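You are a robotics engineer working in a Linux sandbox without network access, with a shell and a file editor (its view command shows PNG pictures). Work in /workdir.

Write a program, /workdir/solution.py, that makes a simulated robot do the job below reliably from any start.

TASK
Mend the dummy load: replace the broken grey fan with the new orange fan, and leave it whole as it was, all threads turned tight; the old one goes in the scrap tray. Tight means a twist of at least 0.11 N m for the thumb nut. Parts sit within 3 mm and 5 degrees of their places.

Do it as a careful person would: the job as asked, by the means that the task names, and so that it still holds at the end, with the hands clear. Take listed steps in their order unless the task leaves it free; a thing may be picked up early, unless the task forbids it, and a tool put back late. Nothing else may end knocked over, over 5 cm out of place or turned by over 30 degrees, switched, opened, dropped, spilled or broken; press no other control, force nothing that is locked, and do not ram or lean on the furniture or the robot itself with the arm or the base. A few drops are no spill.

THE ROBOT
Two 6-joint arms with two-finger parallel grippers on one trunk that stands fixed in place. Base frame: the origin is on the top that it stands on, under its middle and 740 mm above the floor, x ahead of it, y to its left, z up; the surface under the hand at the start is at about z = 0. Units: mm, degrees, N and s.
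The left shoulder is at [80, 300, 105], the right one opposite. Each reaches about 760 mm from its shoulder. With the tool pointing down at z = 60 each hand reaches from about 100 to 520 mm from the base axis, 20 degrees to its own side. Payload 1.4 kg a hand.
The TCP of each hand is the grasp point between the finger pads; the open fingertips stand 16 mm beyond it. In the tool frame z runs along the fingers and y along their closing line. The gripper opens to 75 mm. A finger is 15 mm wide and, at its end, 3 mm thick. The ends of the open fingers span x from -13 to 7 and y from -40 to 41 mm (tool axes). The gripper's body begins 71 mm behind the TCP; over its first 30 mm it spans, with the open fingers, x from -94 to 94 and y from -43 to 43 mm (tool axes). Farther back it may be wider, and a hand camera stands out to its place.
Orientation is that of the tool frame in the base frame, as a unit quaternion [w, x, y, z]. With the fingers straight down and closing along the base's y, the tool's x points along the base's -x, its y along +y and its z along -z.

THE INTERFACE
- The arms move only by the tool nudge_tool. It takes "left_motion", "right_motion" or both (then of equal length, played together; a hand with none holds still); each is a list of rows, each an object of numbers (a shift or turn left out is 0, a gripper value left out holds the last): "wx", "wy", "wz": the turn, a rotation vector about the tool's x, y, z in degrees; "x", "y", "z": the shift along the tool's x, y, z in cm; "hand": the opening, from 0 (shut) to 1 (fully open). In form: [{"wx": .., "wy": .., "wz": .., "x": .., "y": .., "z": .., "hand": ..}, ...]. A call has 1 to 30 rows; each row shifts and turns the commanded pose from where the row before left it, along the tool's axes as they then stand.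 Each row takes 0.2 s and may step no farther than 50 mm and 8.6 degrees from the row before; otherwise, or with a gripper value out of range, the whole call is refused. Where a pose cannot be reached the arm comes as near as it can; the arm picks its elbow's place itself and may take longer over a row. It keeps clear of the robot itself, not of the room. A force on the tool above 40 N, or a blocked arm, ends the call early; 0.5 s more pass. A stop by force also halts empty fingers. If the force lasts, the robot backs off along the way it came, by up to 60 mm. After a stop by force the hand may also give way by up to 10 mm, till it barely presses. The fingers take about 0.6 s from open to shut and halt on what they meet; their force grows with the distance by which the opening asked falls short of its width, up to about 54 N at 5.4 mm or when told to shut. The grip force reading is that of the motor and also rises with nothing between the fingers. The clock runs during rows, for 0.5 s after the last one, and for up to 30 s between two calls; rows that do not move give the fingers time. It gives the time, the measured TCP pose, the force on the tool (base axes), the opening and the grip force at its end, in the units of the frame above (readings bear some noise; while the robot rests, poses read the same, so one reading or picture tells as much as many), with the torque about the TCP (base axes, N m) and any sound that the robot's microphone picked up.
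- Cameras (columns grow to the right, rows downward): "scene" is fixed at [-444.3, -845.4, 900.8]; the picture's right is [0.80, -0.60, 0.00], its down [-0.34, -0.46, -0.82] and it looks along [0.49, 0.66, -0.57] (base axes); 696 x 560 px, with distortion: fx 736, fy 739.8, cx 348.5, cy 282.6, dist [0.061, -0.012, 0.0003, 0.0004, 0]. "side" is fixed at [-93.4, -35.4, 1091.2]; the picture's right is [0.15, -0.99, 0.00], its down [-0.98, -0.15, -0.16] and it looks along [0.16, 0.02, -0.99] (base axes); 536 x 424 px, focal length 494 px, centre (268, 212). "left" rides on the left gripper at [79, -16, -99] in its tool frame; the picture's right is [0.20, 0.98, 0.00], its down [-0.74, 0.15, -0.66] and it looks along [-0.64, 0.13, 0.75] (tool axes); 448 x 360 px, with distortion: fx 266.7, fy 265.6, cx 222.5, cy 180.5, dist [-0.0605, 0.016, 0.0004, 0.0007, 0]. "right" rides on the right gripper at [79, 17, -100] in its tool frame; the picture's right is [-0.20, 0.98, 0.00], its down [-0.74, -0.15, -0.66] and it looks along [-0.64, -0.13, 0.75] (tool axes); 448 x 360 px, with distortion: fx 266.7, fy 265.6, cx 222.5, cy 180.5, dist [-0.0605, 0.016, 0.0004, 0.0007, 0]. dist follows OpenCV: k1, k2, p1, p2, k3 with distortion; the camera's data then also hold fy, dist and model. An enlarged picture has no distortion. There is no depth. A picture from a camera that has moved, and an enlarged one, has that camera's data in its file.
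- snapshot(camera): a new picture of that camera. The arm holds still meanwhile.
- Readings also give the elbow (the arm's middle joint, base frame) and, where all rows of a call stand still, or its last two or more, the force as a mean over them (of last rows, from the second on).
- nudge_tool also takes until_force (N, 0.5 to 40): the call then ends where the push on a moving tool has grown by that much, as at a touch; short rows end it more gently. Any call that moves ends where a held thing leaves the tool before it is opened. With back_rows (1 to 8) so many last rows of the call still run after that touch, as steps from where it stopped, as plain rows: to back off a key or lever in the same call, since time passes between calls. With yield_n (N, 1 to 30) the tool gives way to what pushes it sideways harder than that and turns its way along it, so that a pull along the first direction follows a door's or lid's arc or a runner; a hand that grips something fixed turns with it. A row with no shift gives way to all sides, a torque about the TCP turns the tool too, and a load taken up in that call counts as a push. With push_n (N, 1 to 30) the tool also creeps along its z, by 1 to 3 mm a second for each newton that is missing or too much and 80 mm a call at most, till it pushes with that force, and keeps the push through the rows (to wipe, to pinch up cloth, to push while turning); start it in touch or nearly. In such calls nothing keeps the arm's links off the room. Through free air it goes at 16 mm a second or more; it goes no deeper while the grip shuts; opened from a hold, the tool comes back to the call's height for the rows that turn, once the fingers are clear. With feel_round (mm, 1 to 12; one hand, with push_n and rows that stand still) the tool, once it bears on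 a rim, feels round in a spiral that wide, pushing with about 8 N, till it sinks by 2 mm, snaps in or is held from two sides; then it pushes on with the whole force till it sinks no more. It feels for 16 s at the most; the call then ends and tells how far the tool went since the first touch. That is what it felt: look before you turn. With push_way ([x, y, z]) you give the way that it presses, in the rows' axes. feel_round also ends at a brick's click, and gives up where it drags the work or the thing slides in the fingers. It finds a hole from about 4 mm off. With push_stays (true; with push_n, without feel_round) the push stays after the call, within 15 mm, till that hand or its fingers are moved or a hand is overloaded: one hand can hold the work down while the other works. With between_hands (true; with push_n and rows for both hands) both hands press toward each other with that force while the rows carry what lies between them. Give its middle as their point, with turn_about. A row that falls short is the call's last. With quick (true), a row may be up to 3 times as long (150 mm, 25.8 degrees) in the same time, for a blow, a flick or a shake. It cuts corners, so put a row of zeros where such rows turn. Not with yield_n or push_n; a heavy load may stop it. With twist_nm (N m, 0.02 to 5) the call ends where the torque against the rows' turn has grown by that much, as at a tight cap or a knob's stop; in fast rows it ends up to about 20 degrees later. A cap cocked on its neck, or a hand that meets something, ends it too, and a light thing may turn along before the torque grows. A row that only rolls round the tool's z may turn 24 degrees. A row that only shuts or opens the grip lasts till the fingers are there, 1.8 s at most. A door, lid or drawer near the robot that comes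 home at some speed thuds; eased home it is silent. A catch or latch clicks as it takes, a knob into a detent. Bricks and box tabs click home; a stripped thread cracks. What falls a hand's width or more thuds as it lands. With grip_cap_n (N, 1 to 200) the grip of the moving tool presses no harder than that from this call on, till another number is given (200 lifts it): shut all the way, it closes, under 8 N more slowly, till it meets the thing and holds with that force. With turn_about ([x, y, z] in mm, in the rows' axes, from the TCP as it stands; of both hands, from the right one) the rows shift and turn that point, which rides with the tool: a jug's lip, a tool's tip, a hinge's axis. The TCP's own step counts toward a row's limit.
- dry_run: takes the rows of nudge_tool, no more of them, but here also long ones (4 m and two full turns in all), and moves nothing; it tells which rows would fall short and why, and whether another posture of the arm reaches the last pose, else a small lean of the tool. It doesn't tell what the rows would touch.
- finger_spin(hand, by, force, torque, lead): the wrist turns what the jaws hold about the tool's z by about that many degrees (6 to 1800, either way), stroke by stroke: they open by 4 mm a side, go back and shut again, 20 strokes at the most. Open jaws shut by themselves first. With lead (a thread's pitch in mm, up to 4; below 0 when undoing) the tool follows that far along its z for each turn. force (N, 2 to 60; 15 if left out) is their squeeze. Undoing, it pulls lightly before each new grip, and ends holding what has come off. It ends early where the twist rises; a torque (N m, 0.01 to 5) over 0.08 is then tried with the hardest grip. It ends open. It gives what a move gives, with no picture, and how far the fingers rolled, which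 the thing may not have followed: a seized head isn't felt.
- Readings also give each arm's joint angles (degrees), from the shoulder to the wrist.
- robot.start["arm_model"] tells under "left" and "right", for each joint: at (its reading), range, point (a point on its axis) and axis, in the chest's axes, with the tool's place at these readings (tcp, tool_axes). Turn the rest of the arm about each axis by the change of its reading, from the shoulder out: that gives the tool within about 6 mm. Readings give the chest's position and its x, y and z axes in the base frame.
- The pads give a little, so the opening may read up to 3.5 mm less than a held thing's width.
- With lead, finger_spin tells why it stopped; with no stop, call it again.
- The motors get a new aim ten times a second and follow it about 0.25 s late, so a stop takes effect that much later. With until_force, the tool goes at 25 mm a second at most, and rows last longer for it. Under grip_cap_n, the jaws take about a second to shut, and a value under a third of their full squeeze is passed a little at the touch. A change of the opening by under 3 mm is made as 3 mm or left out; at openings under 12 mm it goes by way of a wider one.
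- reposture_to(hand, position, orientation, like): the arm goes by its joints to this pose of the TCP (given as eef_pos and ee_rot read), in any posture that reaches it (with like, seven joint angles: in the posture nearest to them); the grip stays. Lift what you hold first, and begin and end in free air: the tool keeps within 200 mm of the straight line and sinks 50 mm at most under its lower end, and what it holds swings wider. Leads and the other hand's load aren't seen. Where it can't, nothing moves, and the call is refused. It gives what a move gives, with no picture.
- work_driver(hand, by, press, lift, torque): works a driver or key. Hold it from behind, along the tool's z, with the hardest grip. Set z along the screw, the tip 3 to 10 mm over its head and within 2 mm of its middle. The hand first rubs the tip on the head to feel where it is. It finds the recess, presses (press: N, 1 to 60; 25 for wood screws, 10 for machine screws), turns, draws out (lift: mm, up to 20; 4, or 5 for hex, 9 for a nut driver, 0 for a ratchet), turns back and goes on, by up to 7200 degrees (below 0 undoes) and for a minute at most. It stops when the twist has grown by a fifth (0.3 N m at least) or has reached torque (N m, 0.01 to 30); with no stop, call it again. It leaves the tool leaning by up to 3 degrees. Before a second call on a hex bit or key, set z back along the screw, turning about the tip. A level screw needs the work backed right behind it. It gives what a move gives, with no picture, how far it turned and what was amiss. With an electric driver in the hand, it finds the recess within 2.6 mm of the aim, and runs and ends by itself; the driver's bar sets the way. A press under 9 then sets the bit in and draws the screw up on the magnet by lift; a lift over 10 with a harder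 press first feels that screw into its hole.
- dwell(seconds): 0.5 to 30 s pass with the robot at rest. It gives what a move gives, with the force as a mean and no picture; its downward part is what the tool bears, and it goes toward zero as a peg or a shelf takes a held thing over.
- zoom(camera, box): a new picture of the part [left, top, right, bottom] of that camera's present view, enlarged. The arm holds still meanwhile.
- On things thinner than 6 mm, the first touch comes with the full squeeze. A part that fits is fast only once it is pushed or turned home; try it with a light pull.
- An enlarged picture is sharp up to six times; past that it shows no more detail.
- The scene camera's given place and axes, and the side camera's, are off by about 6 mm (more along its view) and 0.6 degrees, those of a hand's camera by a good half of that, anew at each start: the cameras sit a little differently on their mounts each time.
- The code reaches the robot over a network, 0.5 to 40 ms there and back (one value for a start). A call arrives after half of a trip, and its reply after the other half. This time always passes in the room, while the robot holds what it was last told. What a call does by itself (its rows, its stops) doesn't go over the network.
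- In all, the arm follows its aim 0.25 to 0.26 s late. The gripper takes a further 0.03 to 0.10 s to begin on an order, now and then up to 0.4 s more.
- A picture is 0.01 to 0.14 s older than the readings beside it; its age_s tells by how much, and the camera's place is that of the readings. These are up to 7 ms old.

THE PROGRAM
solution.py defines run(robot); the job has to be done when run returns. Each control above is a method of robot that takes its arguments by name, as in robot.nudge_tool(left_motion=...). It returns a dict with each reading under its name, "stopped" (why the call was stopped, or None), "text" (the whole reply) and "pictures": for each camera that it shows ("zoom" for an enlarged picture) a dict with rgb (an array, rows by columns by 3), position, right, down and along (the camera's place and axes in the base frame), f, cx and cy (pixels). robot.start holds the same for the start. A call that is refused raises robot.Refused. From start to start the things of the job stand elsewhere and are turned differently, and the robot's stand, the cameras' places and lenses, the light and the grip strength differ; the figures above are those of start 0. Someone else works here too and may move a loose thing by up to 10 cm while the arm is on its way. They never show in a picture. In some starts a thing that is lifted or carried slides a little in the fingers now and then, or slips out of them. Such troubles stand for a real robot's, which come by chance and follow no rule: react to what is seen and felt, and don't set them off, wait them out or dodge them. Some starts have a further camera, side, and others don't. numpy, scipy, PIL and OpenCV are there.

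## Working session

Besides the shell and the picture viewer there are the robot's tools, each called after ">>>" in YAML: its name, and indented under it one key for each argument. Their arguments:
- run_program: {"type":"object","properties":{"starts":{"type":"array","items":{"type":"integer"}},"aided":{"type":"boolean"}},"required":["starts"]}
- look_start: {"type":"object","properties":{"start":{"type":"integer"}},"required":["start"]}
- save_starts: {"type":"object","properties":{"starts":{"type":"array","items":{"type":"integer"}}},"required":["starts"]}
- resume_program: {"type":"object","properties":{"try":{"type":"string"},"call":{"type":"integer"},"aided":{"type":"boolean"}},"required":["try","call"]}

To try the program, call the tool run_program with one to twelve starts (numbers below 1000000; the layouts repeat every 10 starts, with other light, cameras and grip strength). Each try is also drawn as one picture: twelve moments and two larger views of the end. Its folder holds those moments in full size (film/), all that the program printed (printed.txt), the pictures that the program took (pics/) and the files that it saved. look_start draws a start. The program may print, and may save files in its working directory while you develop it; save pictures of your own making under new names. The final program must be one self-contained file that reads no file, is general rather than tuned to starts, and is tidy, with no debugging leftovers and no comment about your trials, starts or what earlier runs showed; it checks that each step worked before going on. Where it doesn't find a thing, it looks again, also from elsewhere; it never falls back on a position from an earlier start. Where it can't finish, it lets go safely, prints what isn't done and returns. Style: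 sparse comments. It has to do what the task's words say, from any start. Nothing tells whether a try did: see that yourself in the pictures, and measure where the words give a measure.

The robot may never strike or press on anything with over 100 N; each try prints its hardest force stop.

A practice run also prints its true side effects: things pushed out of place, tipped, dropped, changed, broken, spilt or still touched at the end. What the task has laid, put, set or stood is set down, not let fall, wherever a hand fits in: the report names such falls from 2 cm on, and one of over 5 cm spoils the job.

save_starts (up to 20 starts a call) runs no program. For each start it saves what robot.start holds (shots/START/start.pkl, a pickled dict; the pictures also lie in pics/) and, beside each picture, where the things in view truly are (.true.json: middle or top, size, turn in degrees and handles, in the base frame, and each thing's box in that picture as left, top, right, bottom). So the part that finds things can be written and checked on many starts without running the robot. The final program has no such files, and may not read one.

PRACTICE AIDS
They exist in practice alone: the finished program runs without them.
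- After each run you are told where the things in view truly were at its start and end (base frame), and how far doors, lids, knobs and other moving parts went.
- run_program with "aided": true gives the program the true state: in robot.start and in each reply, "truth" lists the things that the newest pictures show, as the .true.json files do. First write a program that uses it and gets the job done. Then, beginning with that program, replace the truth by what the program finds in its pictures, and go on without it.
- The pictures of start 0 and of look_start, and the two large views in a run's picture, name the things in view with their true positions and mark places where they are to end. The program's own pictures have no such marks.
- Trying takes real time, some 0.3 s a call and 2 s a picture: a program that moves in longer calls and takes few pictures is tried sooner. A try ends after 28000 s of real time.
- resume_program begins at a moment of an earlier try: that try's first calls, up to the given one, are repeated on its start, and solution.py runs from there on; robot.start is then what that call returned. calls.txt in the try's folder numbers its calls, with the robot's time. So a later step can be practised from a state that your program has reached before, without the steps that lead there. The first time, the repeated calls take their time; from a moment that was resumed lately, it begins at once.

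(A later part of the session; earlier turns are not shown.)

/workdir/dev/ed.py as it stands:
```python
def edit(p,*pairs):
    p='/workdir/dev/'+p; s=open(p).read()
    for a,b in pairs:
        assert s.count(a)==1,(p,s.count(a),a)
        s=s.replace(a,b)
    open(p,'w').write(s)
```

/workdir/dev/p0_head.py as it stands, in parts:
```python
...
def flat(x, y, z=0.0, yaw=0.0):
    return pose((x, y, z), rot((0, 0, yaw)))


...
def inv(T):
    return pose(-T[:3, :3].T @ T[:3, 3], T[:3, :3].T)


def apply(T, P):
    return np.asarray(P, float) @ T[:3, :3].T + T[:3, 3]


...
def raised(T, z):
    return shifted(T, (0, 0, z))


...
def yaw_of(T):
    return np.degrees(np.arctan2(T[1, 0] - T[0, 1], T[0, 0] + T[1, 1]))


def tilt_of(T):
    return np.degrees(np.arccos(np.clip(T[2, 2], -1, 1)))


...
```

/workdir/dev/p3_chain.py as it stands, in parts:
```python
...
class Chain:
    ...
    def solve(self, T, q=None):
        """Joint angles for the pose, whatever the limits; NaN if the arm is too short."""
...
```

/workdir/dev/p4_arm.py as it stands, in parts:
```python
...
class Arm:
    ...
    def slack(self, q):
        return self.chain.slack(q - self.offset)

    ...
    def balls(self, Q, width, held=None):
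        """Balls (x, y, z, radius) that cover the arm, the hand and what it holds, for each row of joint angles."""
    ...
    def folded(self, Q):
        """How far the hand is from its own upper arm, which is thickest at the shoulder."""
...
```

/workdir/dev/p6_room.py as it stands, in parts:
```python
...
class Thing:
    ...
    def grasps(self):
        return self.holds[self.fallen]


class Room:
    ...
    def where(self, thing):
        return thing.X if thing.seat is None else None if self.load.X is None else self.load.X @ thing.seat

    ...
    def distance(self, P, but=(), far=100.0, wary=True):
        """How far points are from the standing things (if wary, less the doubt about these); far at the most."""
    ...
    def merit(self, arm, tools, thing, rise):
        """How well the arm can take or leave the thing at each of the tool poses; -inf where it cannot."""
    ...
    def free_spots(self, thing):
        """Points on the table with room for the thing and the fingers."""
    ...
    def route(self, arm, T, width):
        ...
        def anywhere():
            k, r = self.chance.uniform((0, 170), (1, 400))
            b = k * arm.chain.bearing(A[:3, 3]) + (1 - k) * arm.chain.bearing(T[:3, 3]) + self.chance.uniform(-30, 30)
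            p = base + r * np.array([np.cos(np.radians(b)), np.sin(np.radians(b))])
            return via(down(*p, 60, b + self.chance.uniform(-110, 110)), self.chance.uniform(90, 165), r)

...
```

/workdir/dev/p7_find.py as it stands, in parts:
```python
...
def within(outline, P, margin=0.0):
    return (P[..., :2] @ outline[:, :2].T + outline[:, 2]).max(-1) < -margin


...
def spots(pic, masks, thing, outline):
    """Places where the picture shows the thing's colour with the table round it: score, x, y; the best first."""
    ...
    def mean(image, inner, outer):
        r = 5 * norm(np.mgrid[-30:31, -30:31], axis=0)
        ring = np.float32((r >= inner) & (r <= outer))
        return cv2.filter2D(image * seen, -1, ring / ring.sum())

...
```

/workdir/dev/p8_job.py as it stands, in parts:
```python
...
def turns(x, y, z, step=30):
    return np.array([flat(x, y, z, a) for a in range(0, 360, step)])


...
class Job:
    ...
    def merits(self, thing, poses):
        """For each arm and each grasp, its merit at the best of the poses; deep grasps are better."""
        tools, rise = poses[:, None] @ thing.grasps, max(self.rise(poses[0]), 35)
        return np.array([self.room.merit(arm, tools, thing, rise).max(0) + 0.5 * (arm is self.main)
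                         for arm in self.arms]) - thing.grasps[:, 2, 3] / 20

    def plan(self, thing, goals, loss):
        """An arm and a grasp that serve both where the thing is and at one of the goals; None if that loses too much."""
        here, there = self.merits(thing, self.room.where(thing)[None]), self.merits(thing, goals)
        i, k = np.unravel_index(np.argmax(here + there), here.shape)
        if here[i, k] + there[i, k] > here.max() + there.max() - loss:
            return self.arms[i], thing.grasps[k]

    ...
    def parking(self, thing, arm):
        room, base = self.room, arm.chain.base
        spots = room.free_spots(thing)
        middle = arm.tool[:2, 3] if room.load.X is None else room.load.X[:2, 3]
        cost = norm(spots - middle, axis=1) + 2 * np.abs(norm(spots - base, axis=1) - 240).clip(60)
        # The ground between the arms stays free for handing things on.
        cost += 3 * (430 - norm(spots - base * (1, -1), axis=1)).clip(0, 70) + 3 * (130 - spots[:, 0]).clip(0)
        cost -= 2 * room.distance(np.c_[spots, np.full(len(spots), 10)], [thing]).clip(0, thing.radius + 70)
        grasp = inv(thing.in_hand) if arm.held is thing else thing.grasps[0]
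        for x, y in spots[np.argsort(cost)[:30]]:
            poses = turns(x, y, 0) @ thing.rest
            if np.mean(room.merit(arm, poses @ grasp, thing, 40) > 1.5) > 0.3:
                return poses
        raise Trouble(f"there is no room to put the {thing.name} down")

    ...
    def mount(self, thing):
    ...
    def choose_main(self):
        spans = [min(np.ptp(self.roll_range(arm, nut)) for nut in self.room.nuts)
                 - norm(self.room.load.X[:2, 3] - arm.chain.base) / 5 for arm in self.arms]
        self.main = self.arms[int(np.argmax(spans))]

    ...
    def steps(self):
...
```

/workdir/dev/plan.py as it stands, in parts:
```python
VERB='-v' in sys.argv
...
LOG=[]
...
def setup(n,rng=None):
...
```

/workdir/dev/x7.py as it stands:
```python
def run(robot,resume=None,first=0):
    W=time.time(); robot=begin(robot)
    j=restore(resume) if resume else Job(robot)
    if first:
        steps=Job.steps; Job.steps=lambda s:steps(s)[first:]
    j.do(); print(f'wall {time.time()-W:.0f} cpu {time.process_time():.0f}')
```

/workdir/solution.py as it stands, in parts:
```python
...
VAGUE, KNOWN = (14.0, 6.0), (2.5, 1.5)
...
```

```bash
cd /workdir && cat > /tmp/t0.py <<'EOF'
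exec(open('/workdir/dev/plan.py').read().split("if __name__")[0])
j=setup(7,np.random.default_rng(407)); j.choose_main(); r=j.room
for name,f,thing in j.steps()[1:3]: f(thing)
s=r.free_spots(r.guard); print(len(s))
arm=j.main
ok=[(x,y,np.mean(r.merit(arm,turns(x,y,0)@r.guard.grasps[0],r.guard,40)>1.5)) for x,y in s[::3]]
print([ (int(x),int(y),round(v,1)) for x,y,v in ok if v>0.1])
j=setup(0,np.random.default_rng(200)); j.choose_main(); r=j.room
for t in (r.new,r.load,r.tray): t.doubt=KNOWN
m=j.merits(r.new,r.new.X[None]); print(m)
for i,k in zip(*np.where(np.isfinite(m))):
    arm=j.arms[i]
    for z in (0,35,60,90,120):
        T=raised(r.new.X@r.new.grasps[k],z); q=arm.chain.solve(T)
        if np.isnan(q[0]): print('nan'); continue
        P,rad=arm.balls(q[None],75)
        d=(r.distance(P,[u for u in r.things if u is not r.stand])-rad)[0]
        print(i,k,z,q.round(),'slack %.0f'%arm.slack(q),'stand %.1f'%d.min(),d.argmin(),P[0,d.argmin()].round(),'fold %.0f'%arm.folded(q[None])[0])
print(arm.chain.limits)
EOF
dev/mk /tmp/t0.py
```

```text
197
[(140, -100, np.float64(0.2)), (200, -100, np.float64(0.4)), (100, -80, np.float64(0.4)), (160, -80, np.float64(0.7)), (220, -80, np.float64(0.7)), (120, -60, np.float64(0.4)), (180, -60, np.float64(0.7)), (260, -60, np.float64(0.3)), (280, -40, np.float64(0.2)), (-40, 120, np.float64(0.2)), (480, 360, np.float64(0.2))]
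[[ -inf  -inf  -inf  -inf  -inf  -inf  -inf  -inf -3.93  -inf  -inf  -inf]
 [ -inf  -inf  -inf  -inf  -inf -4.01 -2.19 -3.34  -inf  -inf  -inf  -inf]]
0 8 0 [ 95.  44.  64.  75.  65. -97.] slack 13 stand 1.5 55 [ 29. -27. 286.] fold 165
0 8 35 [ 95.  44.  57.  83.  65. -97.] slack 5 stand 5.9 55 [ 29. -26. 304.] fold 162
0 8 60 [ 95.  45.  49.  89.  65. -97.] slack -1 stand 9.2 55 [ 29. -28. 315.] fold 156
0 8 90 [ 95.  48.  36.  99.  65. -97.] slack -11 stand 9.3 54 [ 34.  25. 303.] fold 138
nan
1 5 0 [123. -30. 151.  41. 107.  42.] slack 24 stand 6.5 34 [  28. -168.   67.] fold 10
1 5 35 [123. -33. 144.  51. 107.  42.] slack 31 stand 11.0 34 [  28. -168.  102.] fold 16
1 5 60 [123. -33. 138.  57. 107.  42.] slack 31 stand 21.2 31 [  25. -163.  107.] fold 22
1 5 90 [123. -33. 131.  63. 107.  42.] slack 25 stand 30.5 25 [  23. -155.  112.] fold 35
1 5 120 [123. -32. 124.  70. 107.  42.] slack 18 stand 34.2 17 [-55. -87. 243.] fold 54
1 6 0 [125. -11. 136.  55.  90. -43.] slack 33 stand 20.1 61 [ -78. -100.  200.] fold 24
1 6 35 [125. -14. 130.  64.  90. -43.] slack 24 stand 14.2 61 [ -78. -100.  235.] fold 36
1 6 60 [125. -15. 125.  70.  90. -43.] slack 18 stand 11.7 61 [ -78. -100.  260.] fold 41
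1 6 90 [125. -15. 118.  77.  90. -43.] slack 11 stand 11.3 61 [ -78. -100.  290.] fold 46
1 6 120 [125. -15. 111.  84.  90. -43.] slack 4 stand 10.8 61 [ -78. -100.  320.] fold 51
1 7 0 [135.  10. 125.  66. 103. -31.] slack 22 stand 22.0 1 [ -11. -182.   23.] fold 46
1 7 35 [135.   7. 120.  75. 103. -31.] slack 13 stand 22.0 1 [ -11. -182.   58.] fold 47
1 7 60 [135.   5. 116.  81. 103. -31.] slack 7 stand 22.0 1 [ -11. -182.   83.] fold 45
1 7 90 [135.   3. 111.  87. 103. -31.] slack 1 stand 28.9 57 [-139. -100.  325.] fold 44
1 7 120 [135.   2. 105.  94. 103. -31.] slack -6 stand 23.8 57 [-139. -100.  355.] fold 49
[[-148.  173.]
 [ -88.  118.]
 [   2.  175.]
 [ -88.   88.]
 [   2.  178.]
 [-118.  118.]]
```

```bash
cd /workdir/dev && python3 - <<'EOF'
from ed import edit
edit('p8_job.py',("""        for x, y in spots[np.argsort(cost)[:30]]:
            poses = turns(x, y, 0) @ thing.rest
            if np.mean(room.merit(arm, poses @ grasp, thing, 40) > 1.5) > 0.3:
                return poses
""","""        for least, share in ((1.5, 0.3), (-5, 0)):
            for x, y in spots[np.argsort(cost)[:200]]:
                poses = turns(x, y, 0) @ thing.rest
                if np.mean(room.merit(arm, poses @ grasp, thing, 40) > least) > share:
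                    return poses
"""))
edit('p6_room.py',("self.chance.uniform((0, 170), (1, 400))","self.chance.uniform((0, 140), (1, 400))"))
EOF
cd /workdir; cat > dev/plan_tip.py <<'EOF'
exec(open('/workdir/dev/plan.py').read().split("if __name__")[0])
import traceback
_lg=Job.let_go
def let_go(s,arm):
    t=_lg(s,arm)
    if t.X[2,3]<30:
        k=t.fallen; F=t.X@inv(t.rest); LOG.append(f'[k{k} tilt{tilt_of(F):.0f} z{F[2,3]:.1f} lean{180-tilt_of(arm.tool):.0f}]'); t.X=flat(*F[:2,3],0,yaw_of(F))@t.rest
    return t
Job.let_go=let_go
for seed in [int(a) for a in sys.argv[1:] if a.isdigit()]:
  for n in range(10):
    rng=np.random.default_rng(seed*100+n); j=setup(n); r=j.room; j.choose_main()
    for name,f,thing in j.steps()[1:-2]: f(thing)
    nut=r.nuts[0]; X0=nut.X; k=1+(rng.random()<.3)
    for _ in range(200):
        nut.X=flat(*(X0[:2,3]+rng.uniform(-70,70,2)),0,rng.uniform(0,360))@nut.rests[k]; P=apply(nut.X,nut.lattice)
        if r.distance(P,[nut],wary=False).min()>1 and within(r.table,P).all(): break
    LOG.clear(); t=time.time(); LOG.append(f'k{k} at {nut.X[:2,3].round()} gap {r.distance(P,[nut],wary=False).min():.0f}')
    try: j.mount(nut)
    except Trouble as e:
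        LOG.append(f'FAIL {e}')
        if VERB: traceback.print_exc()
    print(seed,n,f'{time.time()-t:.0f}s',' '.join(LOG))
EOF
(dev/mk dev/plan_tip.py 0 > /tmp/pa.txt 2>&1 &  dev/mk dev/plan_tip.py 1 > /tmp/pb.txt 2>&1; wait); cat /tmp/pa.txt /tmp/pb.txt | cut -c1-330
```

```text
0 0 3s k1 at [229.  34.] gap 3 l:thumb/f167 @199,-39 [k1 tilt0 z-0.0 lean0] r:thumb/f118 rest:l267,419 @277,-63 [k0 tilt6 z-0.0 lean48] l:thumbf165 rest:r267,-419 (c8) s203
0 1 3s k1 at [305. 116.] gap 13 l:thumb/f103 (c-4) @280,166 [k1 tilt0 z-0.0 lean25] l:thumb/f93 @255,-40 [k0 tilt6 z-0.0 lean48] l:thumbf166 (c8) s174
0 2 2s k2 at [252. 164.] gap 19 l:thumb/f112 @294,88 [k1 tilt6 z-0.0 lean48] r:thumb/f180 rest:l267,419 @136,-82 [k0 tilt6 z-0.0 lean48] l:thumbf166 rest:r267,-420 (c8) s174
0 3 4s k2 at [183. 222.] gap 62 l:thumb/f9 (o82) (c2) (o68) @219,179 [k2 tilt0 z-0.0 lean0] l:thumb/f47 (o42) (c5) (o29) (c6) @249,59 [k1 tilt6 z-0.0 lean48] l:thumb/f167 @240,60 [k1 tilt0 z-0.0 lean0] l:thumb/f116 (o23) @162,3 [k0 tilt6 z-0.0 lean48] l:thumbf123 (o23) (c8) s195
0 4 2s k1 at [269. 461.] gap 24 l:thumb/f98 (o23) (o39) @260,419 [k1 tilt0 z-0.0 lean0] l:thumb/f112 (o79) (o87) @216,137 [k0 tilt6 z-0.0 lean48] l:thumbf77 (o25) (o18) (c8) s188
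0 5 1s k1 at [267. 404.] gap 14 l:thumb/f110 (o95) (o95) @277,496 [k0 tilt6 z-0.0 lean48] l:thumbf100 (o22) (c8) s202
0 6 4s k1 at [ 251. -152.] gap 37 r:thumb/f89 @280,-161 [k1 tilt0 z-0.0 lean0] r:thumb/f88 (o21) (c7) @277,-143 [k0 tilt6 z-0.0 lean48] r:thumbf108 (c8) s175
0 7 3s k1 at [273. 140.] gap 15 l:thumb/f109 @239,119 [k1 tilt0 z-0.0 lean0] l:thumb/f101 (o20) @162,3 [k0 tilt6 z-0.0 lean48] l:thumbf122 (o20) (c8) s202
0 8 1s k1 at [254. -45.] gap 35 r:thumb/f166 @235,20 [k0 tilt6 z-0.0 lean48] r:thumbf134 (c8) s203
0 9 1s k1 at [207. 253.] gap 10 FAIL no hand can bring the thumb nut to its place
1 0 3s k1 at [275.  65.] gap 43 l:thumb/f162 @280,226 [k1 tilt0 z-0.0 lean25] l:thumb/f94 @279,84 [k0 tilt6 z-0.0 lean48] l:thumbf134 (c8) s203
1 1 3s k1 at [256. 210.] gap 36 l:thumb/f65 @279,218 [k1 tilt0 z-0.0 lean0] l:thumb/f94 @276,517 [k0 tilt6 z-0.0 lean48] l:thumbf111 (c8) s174
1 2 4s k2 at [292. 165.] gap 56 l:thumb/f58 (c7) @294,168 [k1 tilt6 z-0.0 lean48] l:thumb/f86 @299,179 [k1 tilt0 z-0.0 lean0] l:thumb/f126 @277,436 [k0 tilt6 z-0.0 lean48] l:thumbf66 (c8) s174
1 3 1s k1 at [169. 150.] gap 54 r:thumb/f181 @177,16 [k0 tilt6 z-0.0 lean48] l:thumbf113 rest:r237,-268 (c8) s195
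1 4 3s k1 at [274. 407.] gap 17 l:thumb/f74 (o20) @259,418 [k1 tilt0 z-0.0 lean0] l:thumb/f112 (o79) (o79) @276,477 [k0 tilt6 z-0.0 lean48] l:thumbf88 (o19) (c8) s188
1 5 2s k1 at [191. 392.] gap 71 l:thumb/f23 (o42) (o43) @240,378 [k1 tilt0 z-0.0 lean0] l:thumb/f79 (o57) (o58) @316,457 [k0 tilt6 z-0.0 lean48] l:thumbf108 (o25) (c8) s202
1 6 4s k1 at [ 214. -177.] gap 5 r:thumb/f4 (c8) @260,-239 [k1 tilt0 z-0.0 lean0] r:thumb/f58 @295,-420 [k0 tilt6 z-0.0 lean48] r:thumbf76 (c8) s175
1 7 1s k1 at [219. 139.] gap 58 l:thumb/f75 @182,3 [k0 tilt6 z-0.0 lean48] l:thumbf123 (c8) s202
1 8 1s k1 at [ 310. -149.] gap 9 FAIL no hand can bring the thumb nut to its place
1 9 4s k1 at [297. 238.] gap 14 l:thumb/f53 (c-17) (o18) @339,346 [k1 tilt0 z-0.0 lean25] l:thumb/f144 @216,-17 [k0 tilt6 z-0.0 lean48] l:thumbf134 (c8) s195
```

```bash
cd /workdir/dev && python3 - <<'EOF'
from ed import edit
edit('p8_job.py',("for arm in self.arms]) - thing.grasps[:, 2, 3] / 20","for arm in self.arms]) - (thing.rest @ thing.grasps)[:, 2, 3] / 20"))
EOF
cd /workdir; dev/build dev/x7.py
```

```text
(no output)
```

>>> run_program:
  starts: [50,51,52,53,54,55,56,57,58,59]
  aided: true

```text
start 50: the program ran to its end; ended at 772 s after 491 calls; force stops 0; side effects: none; picture: runs/023_start50/film.png
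truly, at the start (base frame, mm): dummy load middle [172.0, 105.0, 41.0], turned -97.0 degrees; new orange fan middle [28.0, -119.0, 13.0], turned 65.0 degrees; white fan guard middle [172.0, 105.0, 81.0], turned -97.0 degrees; thumb nut middle [151.0, 133.0, 88.0], turned -97.0 degrees; thumb nut middle [194.0, 77.0, 88.0], turned -97.0 degrees; broken grey fan middle [169.0, 106.0, 61.0], turned -97.0 degrees; scrap tray top [209.0, 352.0, 4.0], turned -61.0 degrees; scrap tray middle [209.0, 352.0, 14.0], turned -61.0 degrees; fan leaflet middle [460.0, 53.0, 133.0], turned -82.0 degrees
truly, at the end (base frame, mm): dummy load middle [172.0, 106.0, 41.0], turned -97.0 degrees; new orange fan middle [168.0, 107.0, 61.0], turned -97.0 degrees; white fan guard middle [173.0, 106.0, 80.0], turned -97.0 degrees; thumb nut middle [151.0, 134.0, 88.0], turned -99.0 degrees; thumb nut middle [194.0, 78.0, 88.0], turned 26.0 degrees; broken grey fan middle [190.0, 347.0, 17.0], turned -27.0 degrees; scrap tray top [209.0, 352.0, 4.0], turned -61.0 degrees; scrap tray middle [209.0, 352.0, 14.0], turned -61.0 degrees; fan leaflet middle [460.0, 53.0, 133.0], turned -82.0 degrees
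[0 #3 t=0] [1 #74 t=139] [2 #136 t=254] [3 #157 t=282] [4 #180 t=314]    #226 nudge_tool {} w=25.8 stopped in row 7 (left hand): the held thing left the tool; the commanded pose is now the measured one
#226 TROUBLE Lost('the orange fan is not where it was')
[5 #267 t=418] [6 #301 t=455] #394 tight [ 0.46 -0.1   0.5   0.17  0.16 -0.09]
[7 #394 t=611] #486 tight [ 0.13 -0.13  0.88  0.25  0.24 -0.05]
[8 #486 t=762] Done: the orange fan is in, the guard and the nuts are back on, the grey fan is in the tray.
wall 1880 cpu 36

start 51: the program ran to its end; ended at 853 s after 569 calls; force stops 0; side effects: none; picture: runs/023_start51/film.png
truly, at the start (base frame, mm): dummy load middle [171.0, 69.0, 41.0], turned -62.0 degrees; new orange fan middle [101.0, -149.0, 13.0], turned -140.0 degrees; white fan guard middle [171.0, 69.0, 81.0], turned -62.0 degrees; thumb nut middle [137.0, 79.0, 88.0], turned -62.0 degrees; thumb nut middle [205.0, 58.0, 88.0], turned -62.0 degrees; broken grey fan middle [168.0, 67.0, 61.0], turned -62.0 degrees; scrap tray top [236.0, 324.0, 4.0], turned -78.0 degrees; scrap tray middle [236.0, 324.0, 14.0], turned -78.0 degrees; fan leaflet middle [449.0, 195.0, 133.0], turned -94.0 degrees
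truly, at the end (base frame, mm): dummy load middle [205.0, 34.0, 41.0], turned 79.0 degrees; new orange fan middle [208.0, 33.0, 61.0], turned 79.0 degrees; white fan guard middle [205.0, 34.0, 80.0], turned 80.0 degrees; thumb nut middle [225.0, 4.0, 88.0], turned -114.0 degrees; thumb nut middle [185.0, 63.0, 88.0], turned 55.0 degrees; broken grey fan middle [233.0, 327.0, 17.0], turned 162.0 degrees; scrap tray top [236.0, 324.0, 4.0], turned -78.0 degrees; scrap tray middle [236.0, 324.0, 14.0], turned -78.0 degrees; fan leaflet middle [449.0, 195.0, 133.0], turned -94.0 degrees
[0 #3 t=0] #49 TROUBLE Lost('the load is not where it was')
[1 #89 t=160] [2 #158 t=280] [3 #178 t=310] [4 #203 t=346] [5 #261 t=416] [6 #301 t=460] #398 tight [-0.41 -0.    1.24 -0.22  0.05 -0.05]
[7 #398 t=615] #564 tight [-0.35 -0.06  0.81  0.06 -0.07 -0.02]
[8 #564 t=840] Done: the orange fan is in, the guard and the nuts are back on, the grey fan is in the tray.
wall 2610 cpu 37

start 52: the program ran to its end; ended at 881 s after 644 calls; force stops 0; side effects: none; picture: runs/023_start52/film.png
truly, at the start (base frame, mm): dummy load middle [190.0, 20.0, 41.0], turned 137.0 degrees; new orange fan middle [233.0, 248.0, 13.0], turned 10.0 degrees; white fan guard middle [190.0, 20.0, 81.0], turned 137.0 degrees; thumb nut middle [225.0, 21.0, 88.0], turned 137.0 degrees; thumb nut middle [155.0, 18.0, 88.0], turned 137.0 degrees; broken grey fan middle [192.0, 22.0, 61.0], turned 137.0 degrees; scrap tray top [277.0, -204.0, 4.0], turned 87.0 degrees; scrap tray middle [277.0, -204.0, 14.0], turned 87.0 degrees
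truly, at the end (base frame, mm): dummy load middle [190.0, 20.0, 41.0], turned 137.0 degrees; new orange fan middle [192.0, 23.0, 61.0], turned 137.0 degrees; white fan guard middle [190.0, 20.0, 80.0], turned 138.0 degrees; thumb nut middle [226.0, 21.0, 88.0], turned -58.0 degrees; thumb nut middle [155.0, 19.0, 88.0], turned -70.0 degrees; broken grey fan middle [296.0, -206.0, 17.0], turned 87.0 degrees; scrap tray top [277.0, -204.0, 4.0], turned 87.0 degrees; scrap tray middle [277.0, -204.0, 14.0], turned 87.0 degrees
[0 #3 t=0] [1 #75 t=134] [2 #142 t=250] [3 #164 t=278] [4 #187 t=304] [5 #223 t=345] [6 #254 t=376] #343 tight [-0.06  0.28  1.2  -0.17  0.05  0.07]
[7 #343 t=515] #638 tight [-0.28  0.12 -0.05  0.15 -0.12  0.01]
[8 #638 t=868] Done: the orange fan is in, the guard and the nuts are back on, the grey fan is in the tray.
wall 2733 cpu 32

start 53: the program ran to its end; ended at 870 s after 689 calls; force stops 0; side effects: none; picture: runs/023_start53/film.png
truly, at the start (base frame, mm): dummy load middle [342.0, 303.0, 41.0], turned -79.0 degrees; new orange fan middle [135.0, 28.0, 13.0], turned 62.0 degrees; white fan guard middle [342.0, 303.0, 81.0], turned -79.0 degrees; thumb nut middle [313.0, 322.0, 88.0], turned -79.0 degrees; thumb nut middle [372.0, 283.0, 88.0], turned -79.0 degrees; broken grey fan middle [339.0, 302.0, 61.0], turned -79.0 degrees; scrap tray top [436.0, 555.0, 4.0], turned -111.0 degrees; fan leaflet middle [534.0, 117.0, 133.0], turned -124.0 degrees; scrap tray middle [436.0, 555.0, 14.0], turned -111.0 degrees
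truly, at the end (base frame, mm): dummy load middle [327.0, 312.0, 41.0], turned -75.0 degrees; new orange fan middle [323.0, 311.0, 61.0], turned -75.0 degrees; white fan guard middle [326.0, 312.0, 81.0], turned -75.0 degrees; thumb nut middle [296.0, 330.0, 90.0], turned -177.0 degrees; thumb nut middle [357.0, 294.0, 88.0], turned 98.0 degrees; broken grey fan middle [427.0, 541.0, 17.0], turned -141.0 degrees; scrap tray top [436.0, 555.0, 4.0], turned -111.0 degrees; scrap tray middle [436.0, 555.0, 14.0], turned -111.0 degrees; fan leaflet middle [534.0, 117.0, 133.0], turned -124.0 degrees
[0 #3 t=0]    #66 nudge_tool {} w=0.0 stopped in row 26 (left hand): the held thing left the tool; the commanded pose is now the measured one
#66 TROUBLE Lost('the thumb nut is not where it was')
[1 #70 t=126] [2 #133 t=244] [3 #155 t=272]    #166 nudge_tool {} w=27.8 stopped in row 6 (left hand): the held thing left the tool; the commanded pose is now the measured one
#166 TROUBLE Lost('the grey fan is not where it was')
[4 #190 t=309] [5 #249 t=372] [6 #277 t=399] #435 tight [ 0.83  0.35  0.61 -0.02  0.4  -0.06]
[7 #435 t=606] #527 TROUBLE Lost('the thumb nut is not where it was')
#559 TROUBLE Lost('the thumb nut is not where it was')
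#595 TROUBLE Lost('the thumb nut is not where it was')
#686 tight [ 0.33  0.39  3.19 -0.08  0.06  0.04]
[8 #686 t=866] Done: the orange fan is in, the guard and the nuts are back on, the grey fan is in the tray.
wall 2414 cpu 39

start 54: the program ran to its end; ended at 569 s after 355 calls; force stops 0; side effects: none; picture: runs/023_start54/film.png
truly, at the start (base frame, mm): dummy load middle [332.0, 331.0, 41.0], turned -169.0 degrees; new orange fan middle [140.0, 47.0, 13.0], turned 89.0 degrees; white fan guard middle [332.0, 331.0, 81.0], turned -169.0 degrees; thumb nut middle [352.0, 361.0, 88.0], turned -169.0 degrees; thumb nut middle [313.0, 302.0, 88.0], turned -169.0 degrees; broken grey fan middle [332.0, 335.0, 61.0], turned -169.0 degrees; scrap tray top [446.0, 518.0, 4.0], turned -133.0 degrees; fan leaflet middle [479.0, 134.0, 133.0], turned -140.0 degrees; scrap tray middle [446.0, 518.0, 14.0], turned -133.0 degrees
truly, at the end (base frame, mm): dummy load middle [332.0, 332.0, 41.0], turned -169.0 degrees; new orange fan middle [331.0, 335.0, 61.0], turned -169.0 degrees; white fan guard middle [332.0, 332.0, 81.0], turned -79.0 degrees; thumb nut middle [270.0, 488.0, 9.0], turned 66.0 degrees; thumb nut middle [312.0, 302.0, 88.0], turned 106.0 degrees; broken grey fan middle [431.0, 510.0, 17.0], turned -163.0 degrees; scrap tray top [446.0, 518.0, 4.0], turned -133.0 degrees; scrap tray middle [446.0, 518.0, 14.0], turned -133.0 degrees; fan leaflet middle [479.0, 134.0, 133.0], turned -140.0 degrees
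[0 #3 t=0] [1 #69 t=127]    #130 nudge_tool {} w=0.0 stopped in row 22 (left hand): the held thing left the tool; the commanded pose is now the measured one
#130 TROUBLE Lost('the thumb nut is not where it was')
[2 #138 t=242] #160 TROUBLE Lost('the guard is not where it was')
[3 #167 t=280] [4 #187 t=312] [5 #219 t=356] [6 #253 t=398] #339 tight [-0.14  0.27  0.94 -0.18  0.25  0.08]
[7 #339 t=541] #341 TROUBLE Lost('the thumb nut is not where it was')
#350 TROUBLE Trouble('no hand can bring the thumb nut to its place')
#352 TROUBLE Trouble('no hand can bring the thumb nut to its place')
#354 TROUBLE Trouble('no hand can bring the thumb nut to its place')
#354 TROUBLE Trouble('no hand can bring the thumb nut to its place')
#354 TROUBLE Trouble('no hand can bring the thumb nut to its place')
#354 TROUBLE Trouble('no hand can bring the thumb nut to its place')
#354 FAILED Traceback (most recent call last):
  File "solution.py", line 1621, in bring
    return self.fetch(thing, goals, 4)
           ~~~~~~~~~~^^^^^^^^^^^^^^^^^
  File "solution.py", line 1644, in fetch
    between = self.relay(thing, goals())
  File "solution.py", line 1498, in relay
    raise Trouble(f"no hand can bring the {thing.name} to its place")
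<run_path>.Trouble: no hand can bring the thumb nut to its place

Stopped, as no hand can bring the thumb nut to its place. Not done: fit and tighten thumb nut 2.
wall 1351 cpu 43

start 55: the program ran to its end; ended at 747 s after 513 calls; force stops 0; side effects: none; picture: runs/023_start55/film.png
truly, at the start (base frame, mm): dummy load middle [338.0, 317.0, 41.0], turned -99.0 degrees; new orange fan middle [212.0, 89.0, 13.0], turned 34.0 degrees; white fan guard middle [338.0, 317.0, 81.0], turned -99.0 degrees; thumb nut middle [318.0, 345.0, 88.0], turned -99.0 degrees; thumb nut middle [359.0, 288.0, 88.0], turned -99.0 degrees; broken grey fan middle [335.0, 317.0, 61.0], turned -99.0 degrees; scrap tray top [491.0, 497.0, 4.0], turned -128.0 degrees; scrap tray middle [491.0, 497.0, 14.0], turned -128.0 degrees; fan leaflet middle [463.0, 39.0, 133.0], turned -153.0 degrees
truly, at the end (base frame, mm): dummy load middle [338.0, 318.0, 41.0], turned -97.0 degrees; new orange fan middle [335.0, 318.0, 61.0], turned -98.0 degrees; white fan guard middle [339.0, 318.0, 80.0], turned -97.0 degrees; thumb nut middle [316.0, 345.0, 88.0], turned -159.0 degrees; thumb nut middle [360.0, 290.0, 88.0], turned 54.0 degrees; broken grey fan middle [482.0, 506.0, 17.0], turned 52.0 degrees; scrap tray top [491.0, 497.0, 4.0], turned -128.0 degrees; scrap tray middle [491.0, 497.0, 14.0], turned -128.0 degrees; fan leaflet middle [463.0, 39.0, 133.0], turned -153.0 degrees
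[0 #3 t=0] [1 #80 t=144] [2 #142 t=259] [3 #164 t=288] [4 #184 t=320] [5 #217 t=358] [6 #271 t=407] #382 tight [0.27 0.17 0.81 0.16 0.38 0.11]
[7 #382 t=562] #510 tight [-0.36  0.34  1.1   0.13 -0.21  0.14]
[8 #510 t=740] Done: the orange fan is in, the guard and the nuts are back on, the grey fan is in the tray.
wall 2007 cpu 29

start 56: the program ran to its end; ended at 820 s after 576 calls; force stops 0; side effects: none; picture: runs/023_start56/film.png
truly, at the start (base frame, mm): dummy load middle [170.0, -21.0, 41.0], turned -119.0 degrees; new orange fan middle [243.0, -321.0, 13.0], turned 28.0 degrees; white fan guard middle [170.0, -21.0, 81.0], turned -119.0 degrees; thumb nut middle [160.0, 13.0, 88.0], turned -119.0 degrees; thumb nut middle [179.0, -55.0, 88.0], turned -119.0 degrees; broken grey fan middle [167.0, -20.0, 61.0], turned -119.0 degrees; scrap tray top [256.0, 260.0, 4.0], turned -82.0 degrees; scrap tray middle [256.0, 260.0, 14.0], turned -82.0 degrees; fan leaflet middle [454.0, -116.0, 133.0], turned -92.0 degrees
truly, at the end (base frame, mm): dummy load middle [169.0, -21.0, 41.0], turned -119.0 degrees; new orange fan middle [166.0, -19.0, 61.0], turned -119.0 degrees; white fan guard middle [169.0, -22.0, 80.0], turned -118.0 degrees; thumb nut middle [160.0, 13.0, 88.0], turned 40.0 degrees; thumb nut middle [179.0, -55.0, 88.0], turned -25.0 degrees; broken grey fan middle [250.0, 259.0, 17.0], turned -52.0 degrees; scrap tray top [256.0, 260.0, 4.0], turned -82.0 degrees; scrap tray middle [256.0, 260.0, 14.0], turned -82.0 degrees; fan leaflet middle [454.0, -116.0, 133.0], turned -92.0 degrees
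[0 #3 t=0] [1 #78 t=140] [2 #149 t=265] [3 #172 t=293] [4 #196 t=326] #198 TROUBLE Lost('the orange fan is not where it was')
[5 #246 t=390] [6 #323 t=452] #416 tight [-0.35  0.04  1.52  0.    0.12  0.03]
[7 #416 t=599] #570 tight [-0.34 -0.06  1.77 -0.09  0.26 -0.02]
[8 #570 t=804] Done: the orange fan is in, the guard and the nuts are back on, the grey fan is in the tray.
wall 1945 cpu 39

start 57: the program ran to its end; ended at 741 s after 477 calls; force stops 0; side effects: none; picture: runs/023_start57/film.png
truly, at the start (base frame, mm): dummy load middle [325.0, 254.0, 41.0], turned -112.0 degrees; new orange fan middle [105.0, 78.0, 13.0], turned 112.0 degrees; white fan guard middle [325.0, 254.0, 81.0], turned -112.0 degrees; thumb nut middle [311.0, 286.0, 88.0], turned -112.0 degrees; thumb nut middle [339.0, 221.0, 88.0], turned -112.0 degrees; broken grey fan middle [322.0, 255.0, 61.0], turned -112.0 degrees; scrap tray top [384.0, 493.0, 4.0], turned -167.0 degrees; scrap tray middle [384.0, 493.0, 14.0], turned -167.0 degrees; fan leaflet middle [563.0, 115.0, 133.0], turned -141.0 degrees
truly, at the end (base frame, mm): dummy load middle [325.0, 254.0, 41.0], turned -112.0 degrees; new orange fan middle [321.0, 255.0, 61.0], turned -112.0 degrees; white fan guard middle [325.0, 254.0, 80.0], turned -112.0 degrees; thumb nut middle [311.0, 286.0, 88.0], turned -35.0 degrees; thumb nut middle [338.0, 221.0, 88.0], turned 80.0 degrees; broken grey fan middle [364.0, 485.0, 17.0], turned -77.0 degrees; scrap tray middle [384.0, 493.0, 14.0], turned -167.0 degrees; fan leaflet middle [563.0, 115.0, 133.0], turned -141.0 degrees
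[0 #4 t=0] [1 #75 t=138] [2 #135 t=249] [3 #154 t=273] #167 TROUBLE Lost('the tray is not where it was')
[4 #181 t=304] #184 TROUBLE Lost('the orange fan is not where it was')
[5 #245 t=379] [6 #275 t=408] #375 tight [ 0.4   0.33 -0.09  0.02  0.35 -0.05]
[7 #375 t=568] #474 tight [0.11 0.67 1.08 0.09 0.34 0.09]
[8 #474 t=736] Done: the orange fan is in, the guard and the nuts are back on, the grey fan is in the tray.
wall 1771 cpu 41

start 58: the program ran to its end; ended at 772 s after 489 calls; force stops 0; side effects: none; picture: runs/023_start58/film.png
truly, at the start (base frame, mm): dummy load middle [184.0, -133.0, 41.0], turned -45.0 degrees; new orange fan middle [261.0, 52.0, 13.0], turned 66.0 degrees; white fan guard middle [184.0, -133.0, 81.0], turned -45.0 degrees; thumb nut middle [149.0, -133.0, 88.0], turned -45.0 degrees; thumb nut middle [219.0, -133.0, 88.0], turned -45.0 degrees; broken grey fan middle [182.0, -136.0, 61.0], turned -45.0 degrees; scrap tray top [172.0, 184.0, 4.0], turned -89.0 degrees; scrap tray middle [172.0, 184.0, 14.0], turned -89.0 degrees; fan leaflet middle [452.0, -41.0, 133.0], turned -98.0 degrees
truly, at the end (base frame, mm): dummy load middle [184.0, -133.0, 41.0], turned -45.0 degrees; new orange fan middle [182.0, -136.0, 61.0], turned -45.0 degrees; white fan guard middle [183.0, -133.0, 80.0], turned -45.0 degrees; thumb nut middle [149.0, -133.0, 88.0], turned -76.0 degrees; thumb nut middle [219.0, -133.0, 88.0], turned -126.0 degrees; broken grey fan middle [168.0, 166.0, 17.0], turned -119.0 degrees; scrap tray top [172.0, 184.0, 4.0], turned -89.0 degrees; scrap tray middle [172.0, 184.0, 14.0], turned -89.0 degrees; fan leaflet middle [452.0, -41.0, 133.0], turned -98.0 degrees
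[0 #3 t=0] [1 #69 t=138] [2 #132 t=261] [3 #153 t=290] [4 #177 t=323] [5 #216 t=365] [6 #249 t=400] #387 tight [ 0.58  0.71  0.08 -0.15  0.22 -0.1 ]
[7 #387 t=599] #486 tight [ 0.16  0.06  0.86  0.01  0.19 -0.06]
[8 #486 t=763] Done: the orange fan is in, the guard and the nuts are back on, the grey fan is in the tray.
wall 1871 cpu 29

start 59: the program ran to its end; ended at 664 s after 395 calls; force stops 0; side effects: none; picture: runs/023_start59/film.png
truly, at the start (base frame, mm): dummy load middle [167.0, 124.0, 41.0], turned -68.0 degrees; new orange fan middle [186.0, -73.0, 13.0], turned 153.0 degrees; white fan guard middle [167.0, 124.0, 81.0], turned -68.0 degrees; thumb nut middle [135.0, 139.0, 88.0], turned -68.0 degrees; thumb nut middle [200.0, 110.0, 88.0], turned -68.0 degrees; broken grey fan middle [164.0, 123.0, 61.0], turned -68.0 degrees; scrap tray top [219.0, 392.0, 4.0], turned -90.0 degrees; scrap tray middle [219.0, 392.0, 14.0], turned -90.0 degrees; fan leaflet middle [463.0, 52.0, 133.0], turned -75.0 degrees
truly, at the end (base frame, mm): dummy load middle [167.0, 125.0, 41.0], turned -68.0 degrees; new orange fan middle [164.0, 124.0, 61.0], turned -68.0 degrees; white fan guard middle [168.0, 125.0, 81.0], turned -158.0 degrees; thumb nut middle [72.0, 83.0, 12.0], turned 180.0 degrees; thumb nut middle [200.0, 111.0, 88.0], turned -109.0 degrees; broken grey fan middle [223.0, 405.0, 17.0], turned 0.0 degrees; scrap tray top [219.0, 392.0, 4.0], turned -90.0 degrees; scrap tray middle [219.0, 392.0, 14.0], turned -90.0 degrees; fan leaflet middle [463.0, 52.0, 133.0], turned -75.0 degrees
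[0 #3 t=0] [1 #70 t=135]    #164 nudge_tool {'quick': True} w=35.3 thud
#166 TROUBLE Lost('the thumb nut is not where it was')
[2 #174 t=325] [3 #198 t=357] [4 #223 t=393] [5 #254 t=433] #257 TROUBLE Lost('the guard is not where it was')
[6 #294 t=482] #392 tight [ 0.6  -0.86  0.65  0.4  -0.13 -0.02]
[7 #392 t=648] #392 TROUBLE Trouble('no hand can bring the thumb nut to its place')
#394 TROUBLE Trouble('no hand can bring the thumb nut to its place')
#394 TROUBLE Trouble('no hand can bring the thumb nut to its place')
#394 TROUBLE Trouble('no hand can bring the thumb nut to its place')
#394 TROUBLE Trouble('no hand can bring the thumb nut to its place')
#394 TROUBLE Trouble('no hand can bring the thumb nut to its place')
#394 TROUBLE Trouble('no hand can bring the thumb nut to its place')
#394 FAILED Traceback (most recent call last):
  File "solution.py", line 1630, in tip_up
    self.set_down(self.fetch(thing, lambda: goals, 7), goals)
                  ~~~~~~~~~~^^^^^^^^^^^^^^^^^^^^^^^^^
  File "solution.py", line 1644, in fetch
    between = self.relay(thing, goals())
  File "solution.py", line 1498, in relay
    raise Trouble(f"no hand can bring the {thing.name} to its place")
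<run_path>.Trouble: no hand can bring the thumb nut to its place

Stopped, as no hand can bring the thumb nut to its place. Not done: fit and tighten thumb nut 2.
wall 1504 cpu 41
```

```bash
cd /workdir; dev/log 023_start51 28 52 200
```

```text
#30 t=58.9 left rows=1 {'grip_cap_n': 30} p=[207.5, 57.9, 104.9] F=[-0.4, -0.4, 3.9] Mz=0.0 w=19.4 g=27.1
#31 t=62.0 left rows=13 {'quick': True} p=[203.4, 55.6, 106.5] F=[0.3, -1.8, -1.1] Mz=-0.01 w=19.4 g=27.1
#32 t=62.9 left rows=1 p=[203.6, 55.5, 108.5] F=[1.9, -1.5, 1.0] Mz=-0.05 w=35.3 g=0.0
#33 t=66.8 left rows=17 {'quick': True} p=[207.0, 58.2, 105.7] F=[-0.1, 0.9, 0.2] Mz=0.0 w=35.3 g=0.1
#34 t=68.6 left rows=1 {'grip_cap_n': 30} p=[207.4, 58.0, 105.6] F=[-2.2, -1.1, 3.1] Mz=0.01 w=19.4 g=26.5
#35 t=71.7 left rows=13 {'quick': True} p=[203.7, 56.1, 106.9] F=[0.9, -1.0, 1.0] Mz=-0.03 w=19.4 g=26.4
#36 t=72.6 left rows=1 p=[204.1, 55.9, 107.0] F=[1.0, -1.5, 0.9] Mz=-0.03 w=35.3 g=0.0
#37 t=76.5 left rows=17 {'quick': True} p=[206.7, 57.9, 105.9] F=[-0.7, -1.1, 1.7] Mz=0.02 w=35.3 g=0.2
#38 t=77.9 left rows=1 {'grip_cap_n': 30} p=[206.8, 58.0, 105.4] F=[-1.1, -1.2, 5.0] Mz=0.03 w=19.4 g=26.6
#39 t=81.0 left rows=13 {'quick': True} p=[204.1, 56.9, 106.8] F=[0.9, -0.7, -0.8] Mz=-0.04 w=19.4 g=26.2
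#40 t=81.9 left rows=1 p=[204.3, 56.8, 107.7] F=[2.1, -1.7, -0.5] Mz=-0.03 w=35.3 g=0.1
#41 t=85.8 left rows=17 {'quick': True} p=[205.8, 59.3, 104.5] F=[-0.3, -0.2, 0.3] Mz=0.02 w=35.3 g=0.0
 0042_007_measure share=0.73 n=532 d=[ 0.15 -0.3 -0.06 -0.11 0.14 0.06] 
 0043_008_look_on_load share=0.78 n=105 d=[ 0.3 0.07 0.26 0.08 -0.06 -0.1 ] 
 nut [ 0.07 0.33 3.49 0.09 0.04 -0.1 ] [ 0.36 -1.17 2.55 -0.53 0.06 0.28]
#44 t=87.6 left rows=1 {'grip_cap_n': 30} p=[206.6, 58.1, 103.7] F=[-0.9, -0.2, 2.8] Mz=0.0 w=19.4 g=26.5
#45 t=90.7 left rows=13 {'quick': True} p=[184.7, 59.7, 106.2] F=[0.2, -1.7, -1.4] Mz=-1.06 w=19.8 g=27.9
#46 t=91.7 left rows=1 p=[192.8, 59.2, 107.7] F=[-0.7, -0.3, -0.5] Mz=0.0 w=35.0 g=0.6
#47 t=95.6 left rows=17 {'quick': True} p=[207.0, 58.4, 105.7] F=[0.1, 0.1, 1.0] Mz=0.02 w=34.6 g=0.1
#48 t=97.1 left rows=1 {'grip_cap_n': 30} p=[209.3, 63.0, 105.8] F=[-0.6, 0.0, 3.2] Mz=0.03 w=12.5 g=28.2
#49 t=98.0 left rows=1 p=[209.5, 60.5, 105.7] F=[-0.2, 0.4, 0.4] Mz=0.05 w=34.6 g=0.0
 TROUBLE Lost('the load is not where it was') Traceback (most recent call last):
 dum[205,34,41]y79t0 ora[101,-149,13]y-140t0 fan[205,34,81]y78t0 thu[224,4,88]y80t0 thu[185,63,91]y135t0 gre[208,33,61]y78t0 scr[236,324,14]y-78t0
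#50 t=99.0 left rows=1 p=[209.3, 60.4, 105.4] F=[-0.3, 0.3, 0.2] Mz=0.03 w=44.8 g=0.2
#51 t=100.3 left rows=4 p=[209.2, 60.9, 137.0] F=[-1.0, 2.1, -0.8] Mz=0.03 w=44.8 g=0.1
 identify load scene [200. 30. 0.] 0 0.7731220416268749 744 [207.52 35.19 0. ] 78.77082811682372
```

```bash
cd /workdir; dev/log 023_start59 128 168 200
```

```text
#128 t=254.0 left rows=14 {'quick': True} p=[130.9, 125.4, 111.4] F=[0.9, -1.4, 1.0] Mz=-0.04 w=19.4 g=26.3
#129 t=255.3 left rows=4 p=[130.4, 126.8, 112.8] F=[-0.1, 1.6, -1.9] Mz=-0.02 w=19.4 g=26.8
 pull 5 1.560051259958854 [-0.1, 1.6, -1.9]
#130 t=256.2 left rows=2 p=[130.7, 125.8, 112.4] F=[1.5, -0.7, 3.0] Mz=0.0 w=19.8 g=27.2
#131 t=257.2 left rows=1 p=[130.8, 126.2, 111.5] F=[1.1, -0.5, 1.6] Mz=0.01 w=34.6 g=0.1
#132 t=261.3 left rows=18 {'quick': True} p=[123.9, 124.1, 110.8] F=[-0.4, -2.0, 1.5] Mz=0.05 w=34.6 g=0.2
#133 t=262.6 left rows=1 {'grip_cap_n': 30} p=[123.9, 123.2, 111.1] F=[0.0, -1.5, 0.6] Mz=0.03 w=19.4 g=26.1
#134 t=266.0 left rows=14 {'quick': True} p=[131.2, 125.8, 111.0] F=[0.6, -1.2, 1.0] Mz=-0.01 w=19.4 g=26.4
#135 t=267.3 left rows=4 p=[130.1, 126.4, 112.1] F=[0.3, 1.5, -2.5] Mz=-0.04 w=19.4 g=26.2
 pull 5 1.3453304535793364 [0.3, 1.5, -2.5]
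#136 t=268.2 left rows=2 p=[131.2, 126.1, 111.0] F=[0.6, -1.3, 2.8] Mz=0.04 w=19.4 g=26.7
#137 t=269.1 left rows=1 p=[130.7, 126.3, 110.5] F=[-0.6, -1.3, 1.7] Mz=0.05 w=35.3 g=0.2
#138 t=273.3 left rows=18 {'quick': True} p=[123.3, 123.1, 111.9] F=[0.1, -1.8, -0.5] Mz=0.05 w=35.3 g=0.1
#139 t=274.8 left rows=1 {'grip_cap_n': 30} p=[123.7, 123.1, 111.9] F=[0.5, -1.3, 1.7] Mz=0.01 w=19.0 g=26.6
#140 t=278.2 left rows=14 {'quick': True} p=[130.6, 125.2, 111.4] F=[0.9, -1.1, 0.7] Mz=-0.01 w=19.0 g=27.0
#141 t=279.5 left rows=4 p=[131.3, 125.3, 112.5] F=[0.5, 1.0, -2.5] Mz=0.0 w=19.0 g=26.3
 pull 5 1.3046650919062586 [0.5, 1.0, -2.5]
#142 t=280.4 left rows=2 p=[130.7, 125.6, 111.2] F=[1.1, -1.1, 2.5] Mz=0.04 w=19.0 g=26.9
#143 t=281.4 left rows=1 p=[130.5, 126.1, 110.4] F=[0.0, -0.9, 1.6] Mz=0.01 w=35.0 g=0.1
#144 t=285.5 left rows=18 {'quick': True} p=[123.3, 122.6, 110.3] F=[-0.3, -1.5, 1.6] Mz=0.03 w=35.0 g=0.0
 0145_022_measure share=0.86 n=469 d=[-0.04 -0.09 0.5 -0.23 -0.18 0.33] 
 0146_023_look_on_load share=0.86 n=105 d=[ 0.52 -0.06 0.64 0.11 0.22 0.13] 
 nut [ 0.2 0.41 4.94 -0.16 0.18 0.13] [ 1.21 0.23 1.82 0.1 -0.41 0.24]
#147 t=287.2 left rows=1 {'grip_cap_n': 30} p=[123.6, 122.5, 110.3] F=[-1.1, -1.5, 2.7] Mz=0.01 w=19.4 g=26.3
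#148 t=290.6 left rows=14 {'quick': True} p=[129.8, 124.9, 111.1] F=[2.0, -0.7, -0.3] Mz=-0.02 w=19.4 g=26.6
#149 t=291.9 left rows=4 p=[130.1, 125.6, 112.2] F=[-0.5, 1.9, -1.9] Mz=-0.03 w=19.4 g=26.8
 pull 5 1.4503004081008868 [-0.5, 1.9, -1.9]
#150 t=292.9 left rows=2 p=[130.1, 125.2, 110.1] F=[1.7, -1.5, 2.3] Mz=0.04 w=19.4 g=25.9
#151 t=293.8 left rows=1 p=[130.0, 125.6, 109.6] F=[0.9, -0.7, 1.7] Mz=0.0 w=35.3 g=0.1
#152 t=297.9 left rows=18 {'quick': True} p=[124.6, 122.9, 111.5] F=[-0.8, -0.9, 1.8] Mz=0.01 w=35.3 g=0.1
#153 t=299.4 left rows=1 {'grip_cap_n': 30} p=[124.4, 122.8, 110.8] F=[-0.3, -1.8, 1.0] Mz=0.05 w=19.8 g=26.7
#154 t=302.8 left rows=14 {'quick': True} p=[129.6, 124.9, 110.4] F=[2.2, -1.5, 1.0] Mz=-0.01 w=19.8 g=26.8
#155 t=304.1 left rows=4 p=[129.4, 125.8, 112.1] F=[-0.9, 0.2, -1.7] Mz=0.02 w=19.8 g=26.8
 pull 5 1.6758705819585202 [-0.9, 0.2, -1.7]
#156 t=305.0 left rows=2 p=[129.5, 124.8, 110.7] F=[1.4, -0.7, 3.3] Mz=-0.02 w=19.8 g=26.7
#157 t=306.0 left rows=1 p=[128.6, 125.7, 108.5] F=[2.0, -0.8, 0.7] Mz=0.04 w=34.6 g=0.1
#158 t=310.1 left rows=18 {'quick': True} p=[124.1, 123.7, 110.8] F=[0.1, -1.4, 1.6] Mz=0.04 w=34.6 g=0.0
#159 t=311.4 left rows=1 {'grip_cap_n': 30} p=[124.1, 123.2, 110.4] F=[-0.2, -0.8, 2.8] Mz=0.02 w=19.4 g=25.6
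#160 t=314.8 left rows=14 {'quick': True} p=[129.9, 125.2, 110.6] F=[0.8, -0.4, 0.6] Mz=-0.01 w=19.4 g=26.4
#161 t=316.1 left rows=4 p=[128.9, 126.6, 112.2] F=[0.4, 1.2, -2.5] Mz=-0.06 w=19.4 g=26.1
 pull 5 1.6083534101838808 [0.4, 1.2, -2.5]
#162 t=317.0 left rows=2 p=[128.7, 126.6, 111.7] F=[1.7, 1.2, 3.7] Mz=0.04 w=19.4 g=26.2
#163 t=318.0 left rows=1 p=[128.4, 126.6, 109.8] F=[0.2, -1.1, 0.7] Mz=0.03 w=35.3 g=0.4
#164 t=322.1 left rows=18 {'quick': True} p=[125.1, 123.5, 110.6] F=[-1.2, -2.4, 1.0] Mz=0.02 w=35.3 g=0.0 {'heard': 'thud'}
 0165_024_measure share=0.61 n=481 d=[-0.14 0.08 0.79 -0.12 -0.5 0.26] 
 0166_025_look_on_load share=0.02 n=106 d=[-0.05 0.01 2.17 0. 0.02 0.01] 
 TROUBLE Lost('the thumb nut is not where it was') Traceback (most recent call last):
 e = self.look_on_load(arm, nut)
 dum[167,124,41]y-68t0 ora[186,-73,13]y153t0 fan[166,125,81]y-68t0 thu[72,83,12]y180t180 thu[349,357,12]y-58t0 gre[163,124,61]y-68t0 scr[219,392,14]y-90t0
#167 t=323.2 left rows=1 p=[125.2, 123.0, 110.3] F=[-0.3, -0.6, 0.8] Mz=-0.01 w=45.2 g=0.2
#168 t=324.6 left rows=4 p=[125.6, 123.3, 140.4] F=[-1.6, 2.1, -1.5] Mz=0.0 w=45.2 g=0.1
 0169_026_measure share=0.64 n=480 d=[ 0.05 0.27 0.68 -0.05 -0.34 0.21] 
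 0170_027_look_on_load share=0.05 n=88 d=[ 0.11 -0.07 -3.41 0.01 0.09 -0.01] 
 identify thumb nut left [65. 80. 0.] 0 0.293376028553836 103 [70.42 81.39 0. ] 6.2314985326081365
 identify thumb nut left [65. 80. 0.] 1 0.39596997039584786 117 [45.32 71.7 10.2 ] 22.56793719779492
 identify thumb nut left [65. 80. 0.] 2 0.8429909838116153 70 [60.71 78.57 24. ] -2.4024401400278044
 done take off thumb nut 2 dum[167,124,41]y-68t0 ora[186,-73,13]y153t0 fan[166,125,81]y-68t0 thu[72,83,12]y180t180 thu[349,357,12]y-58t0 gre[163,124,61]y-68t0 scr[219,392,14]y-90t0
```

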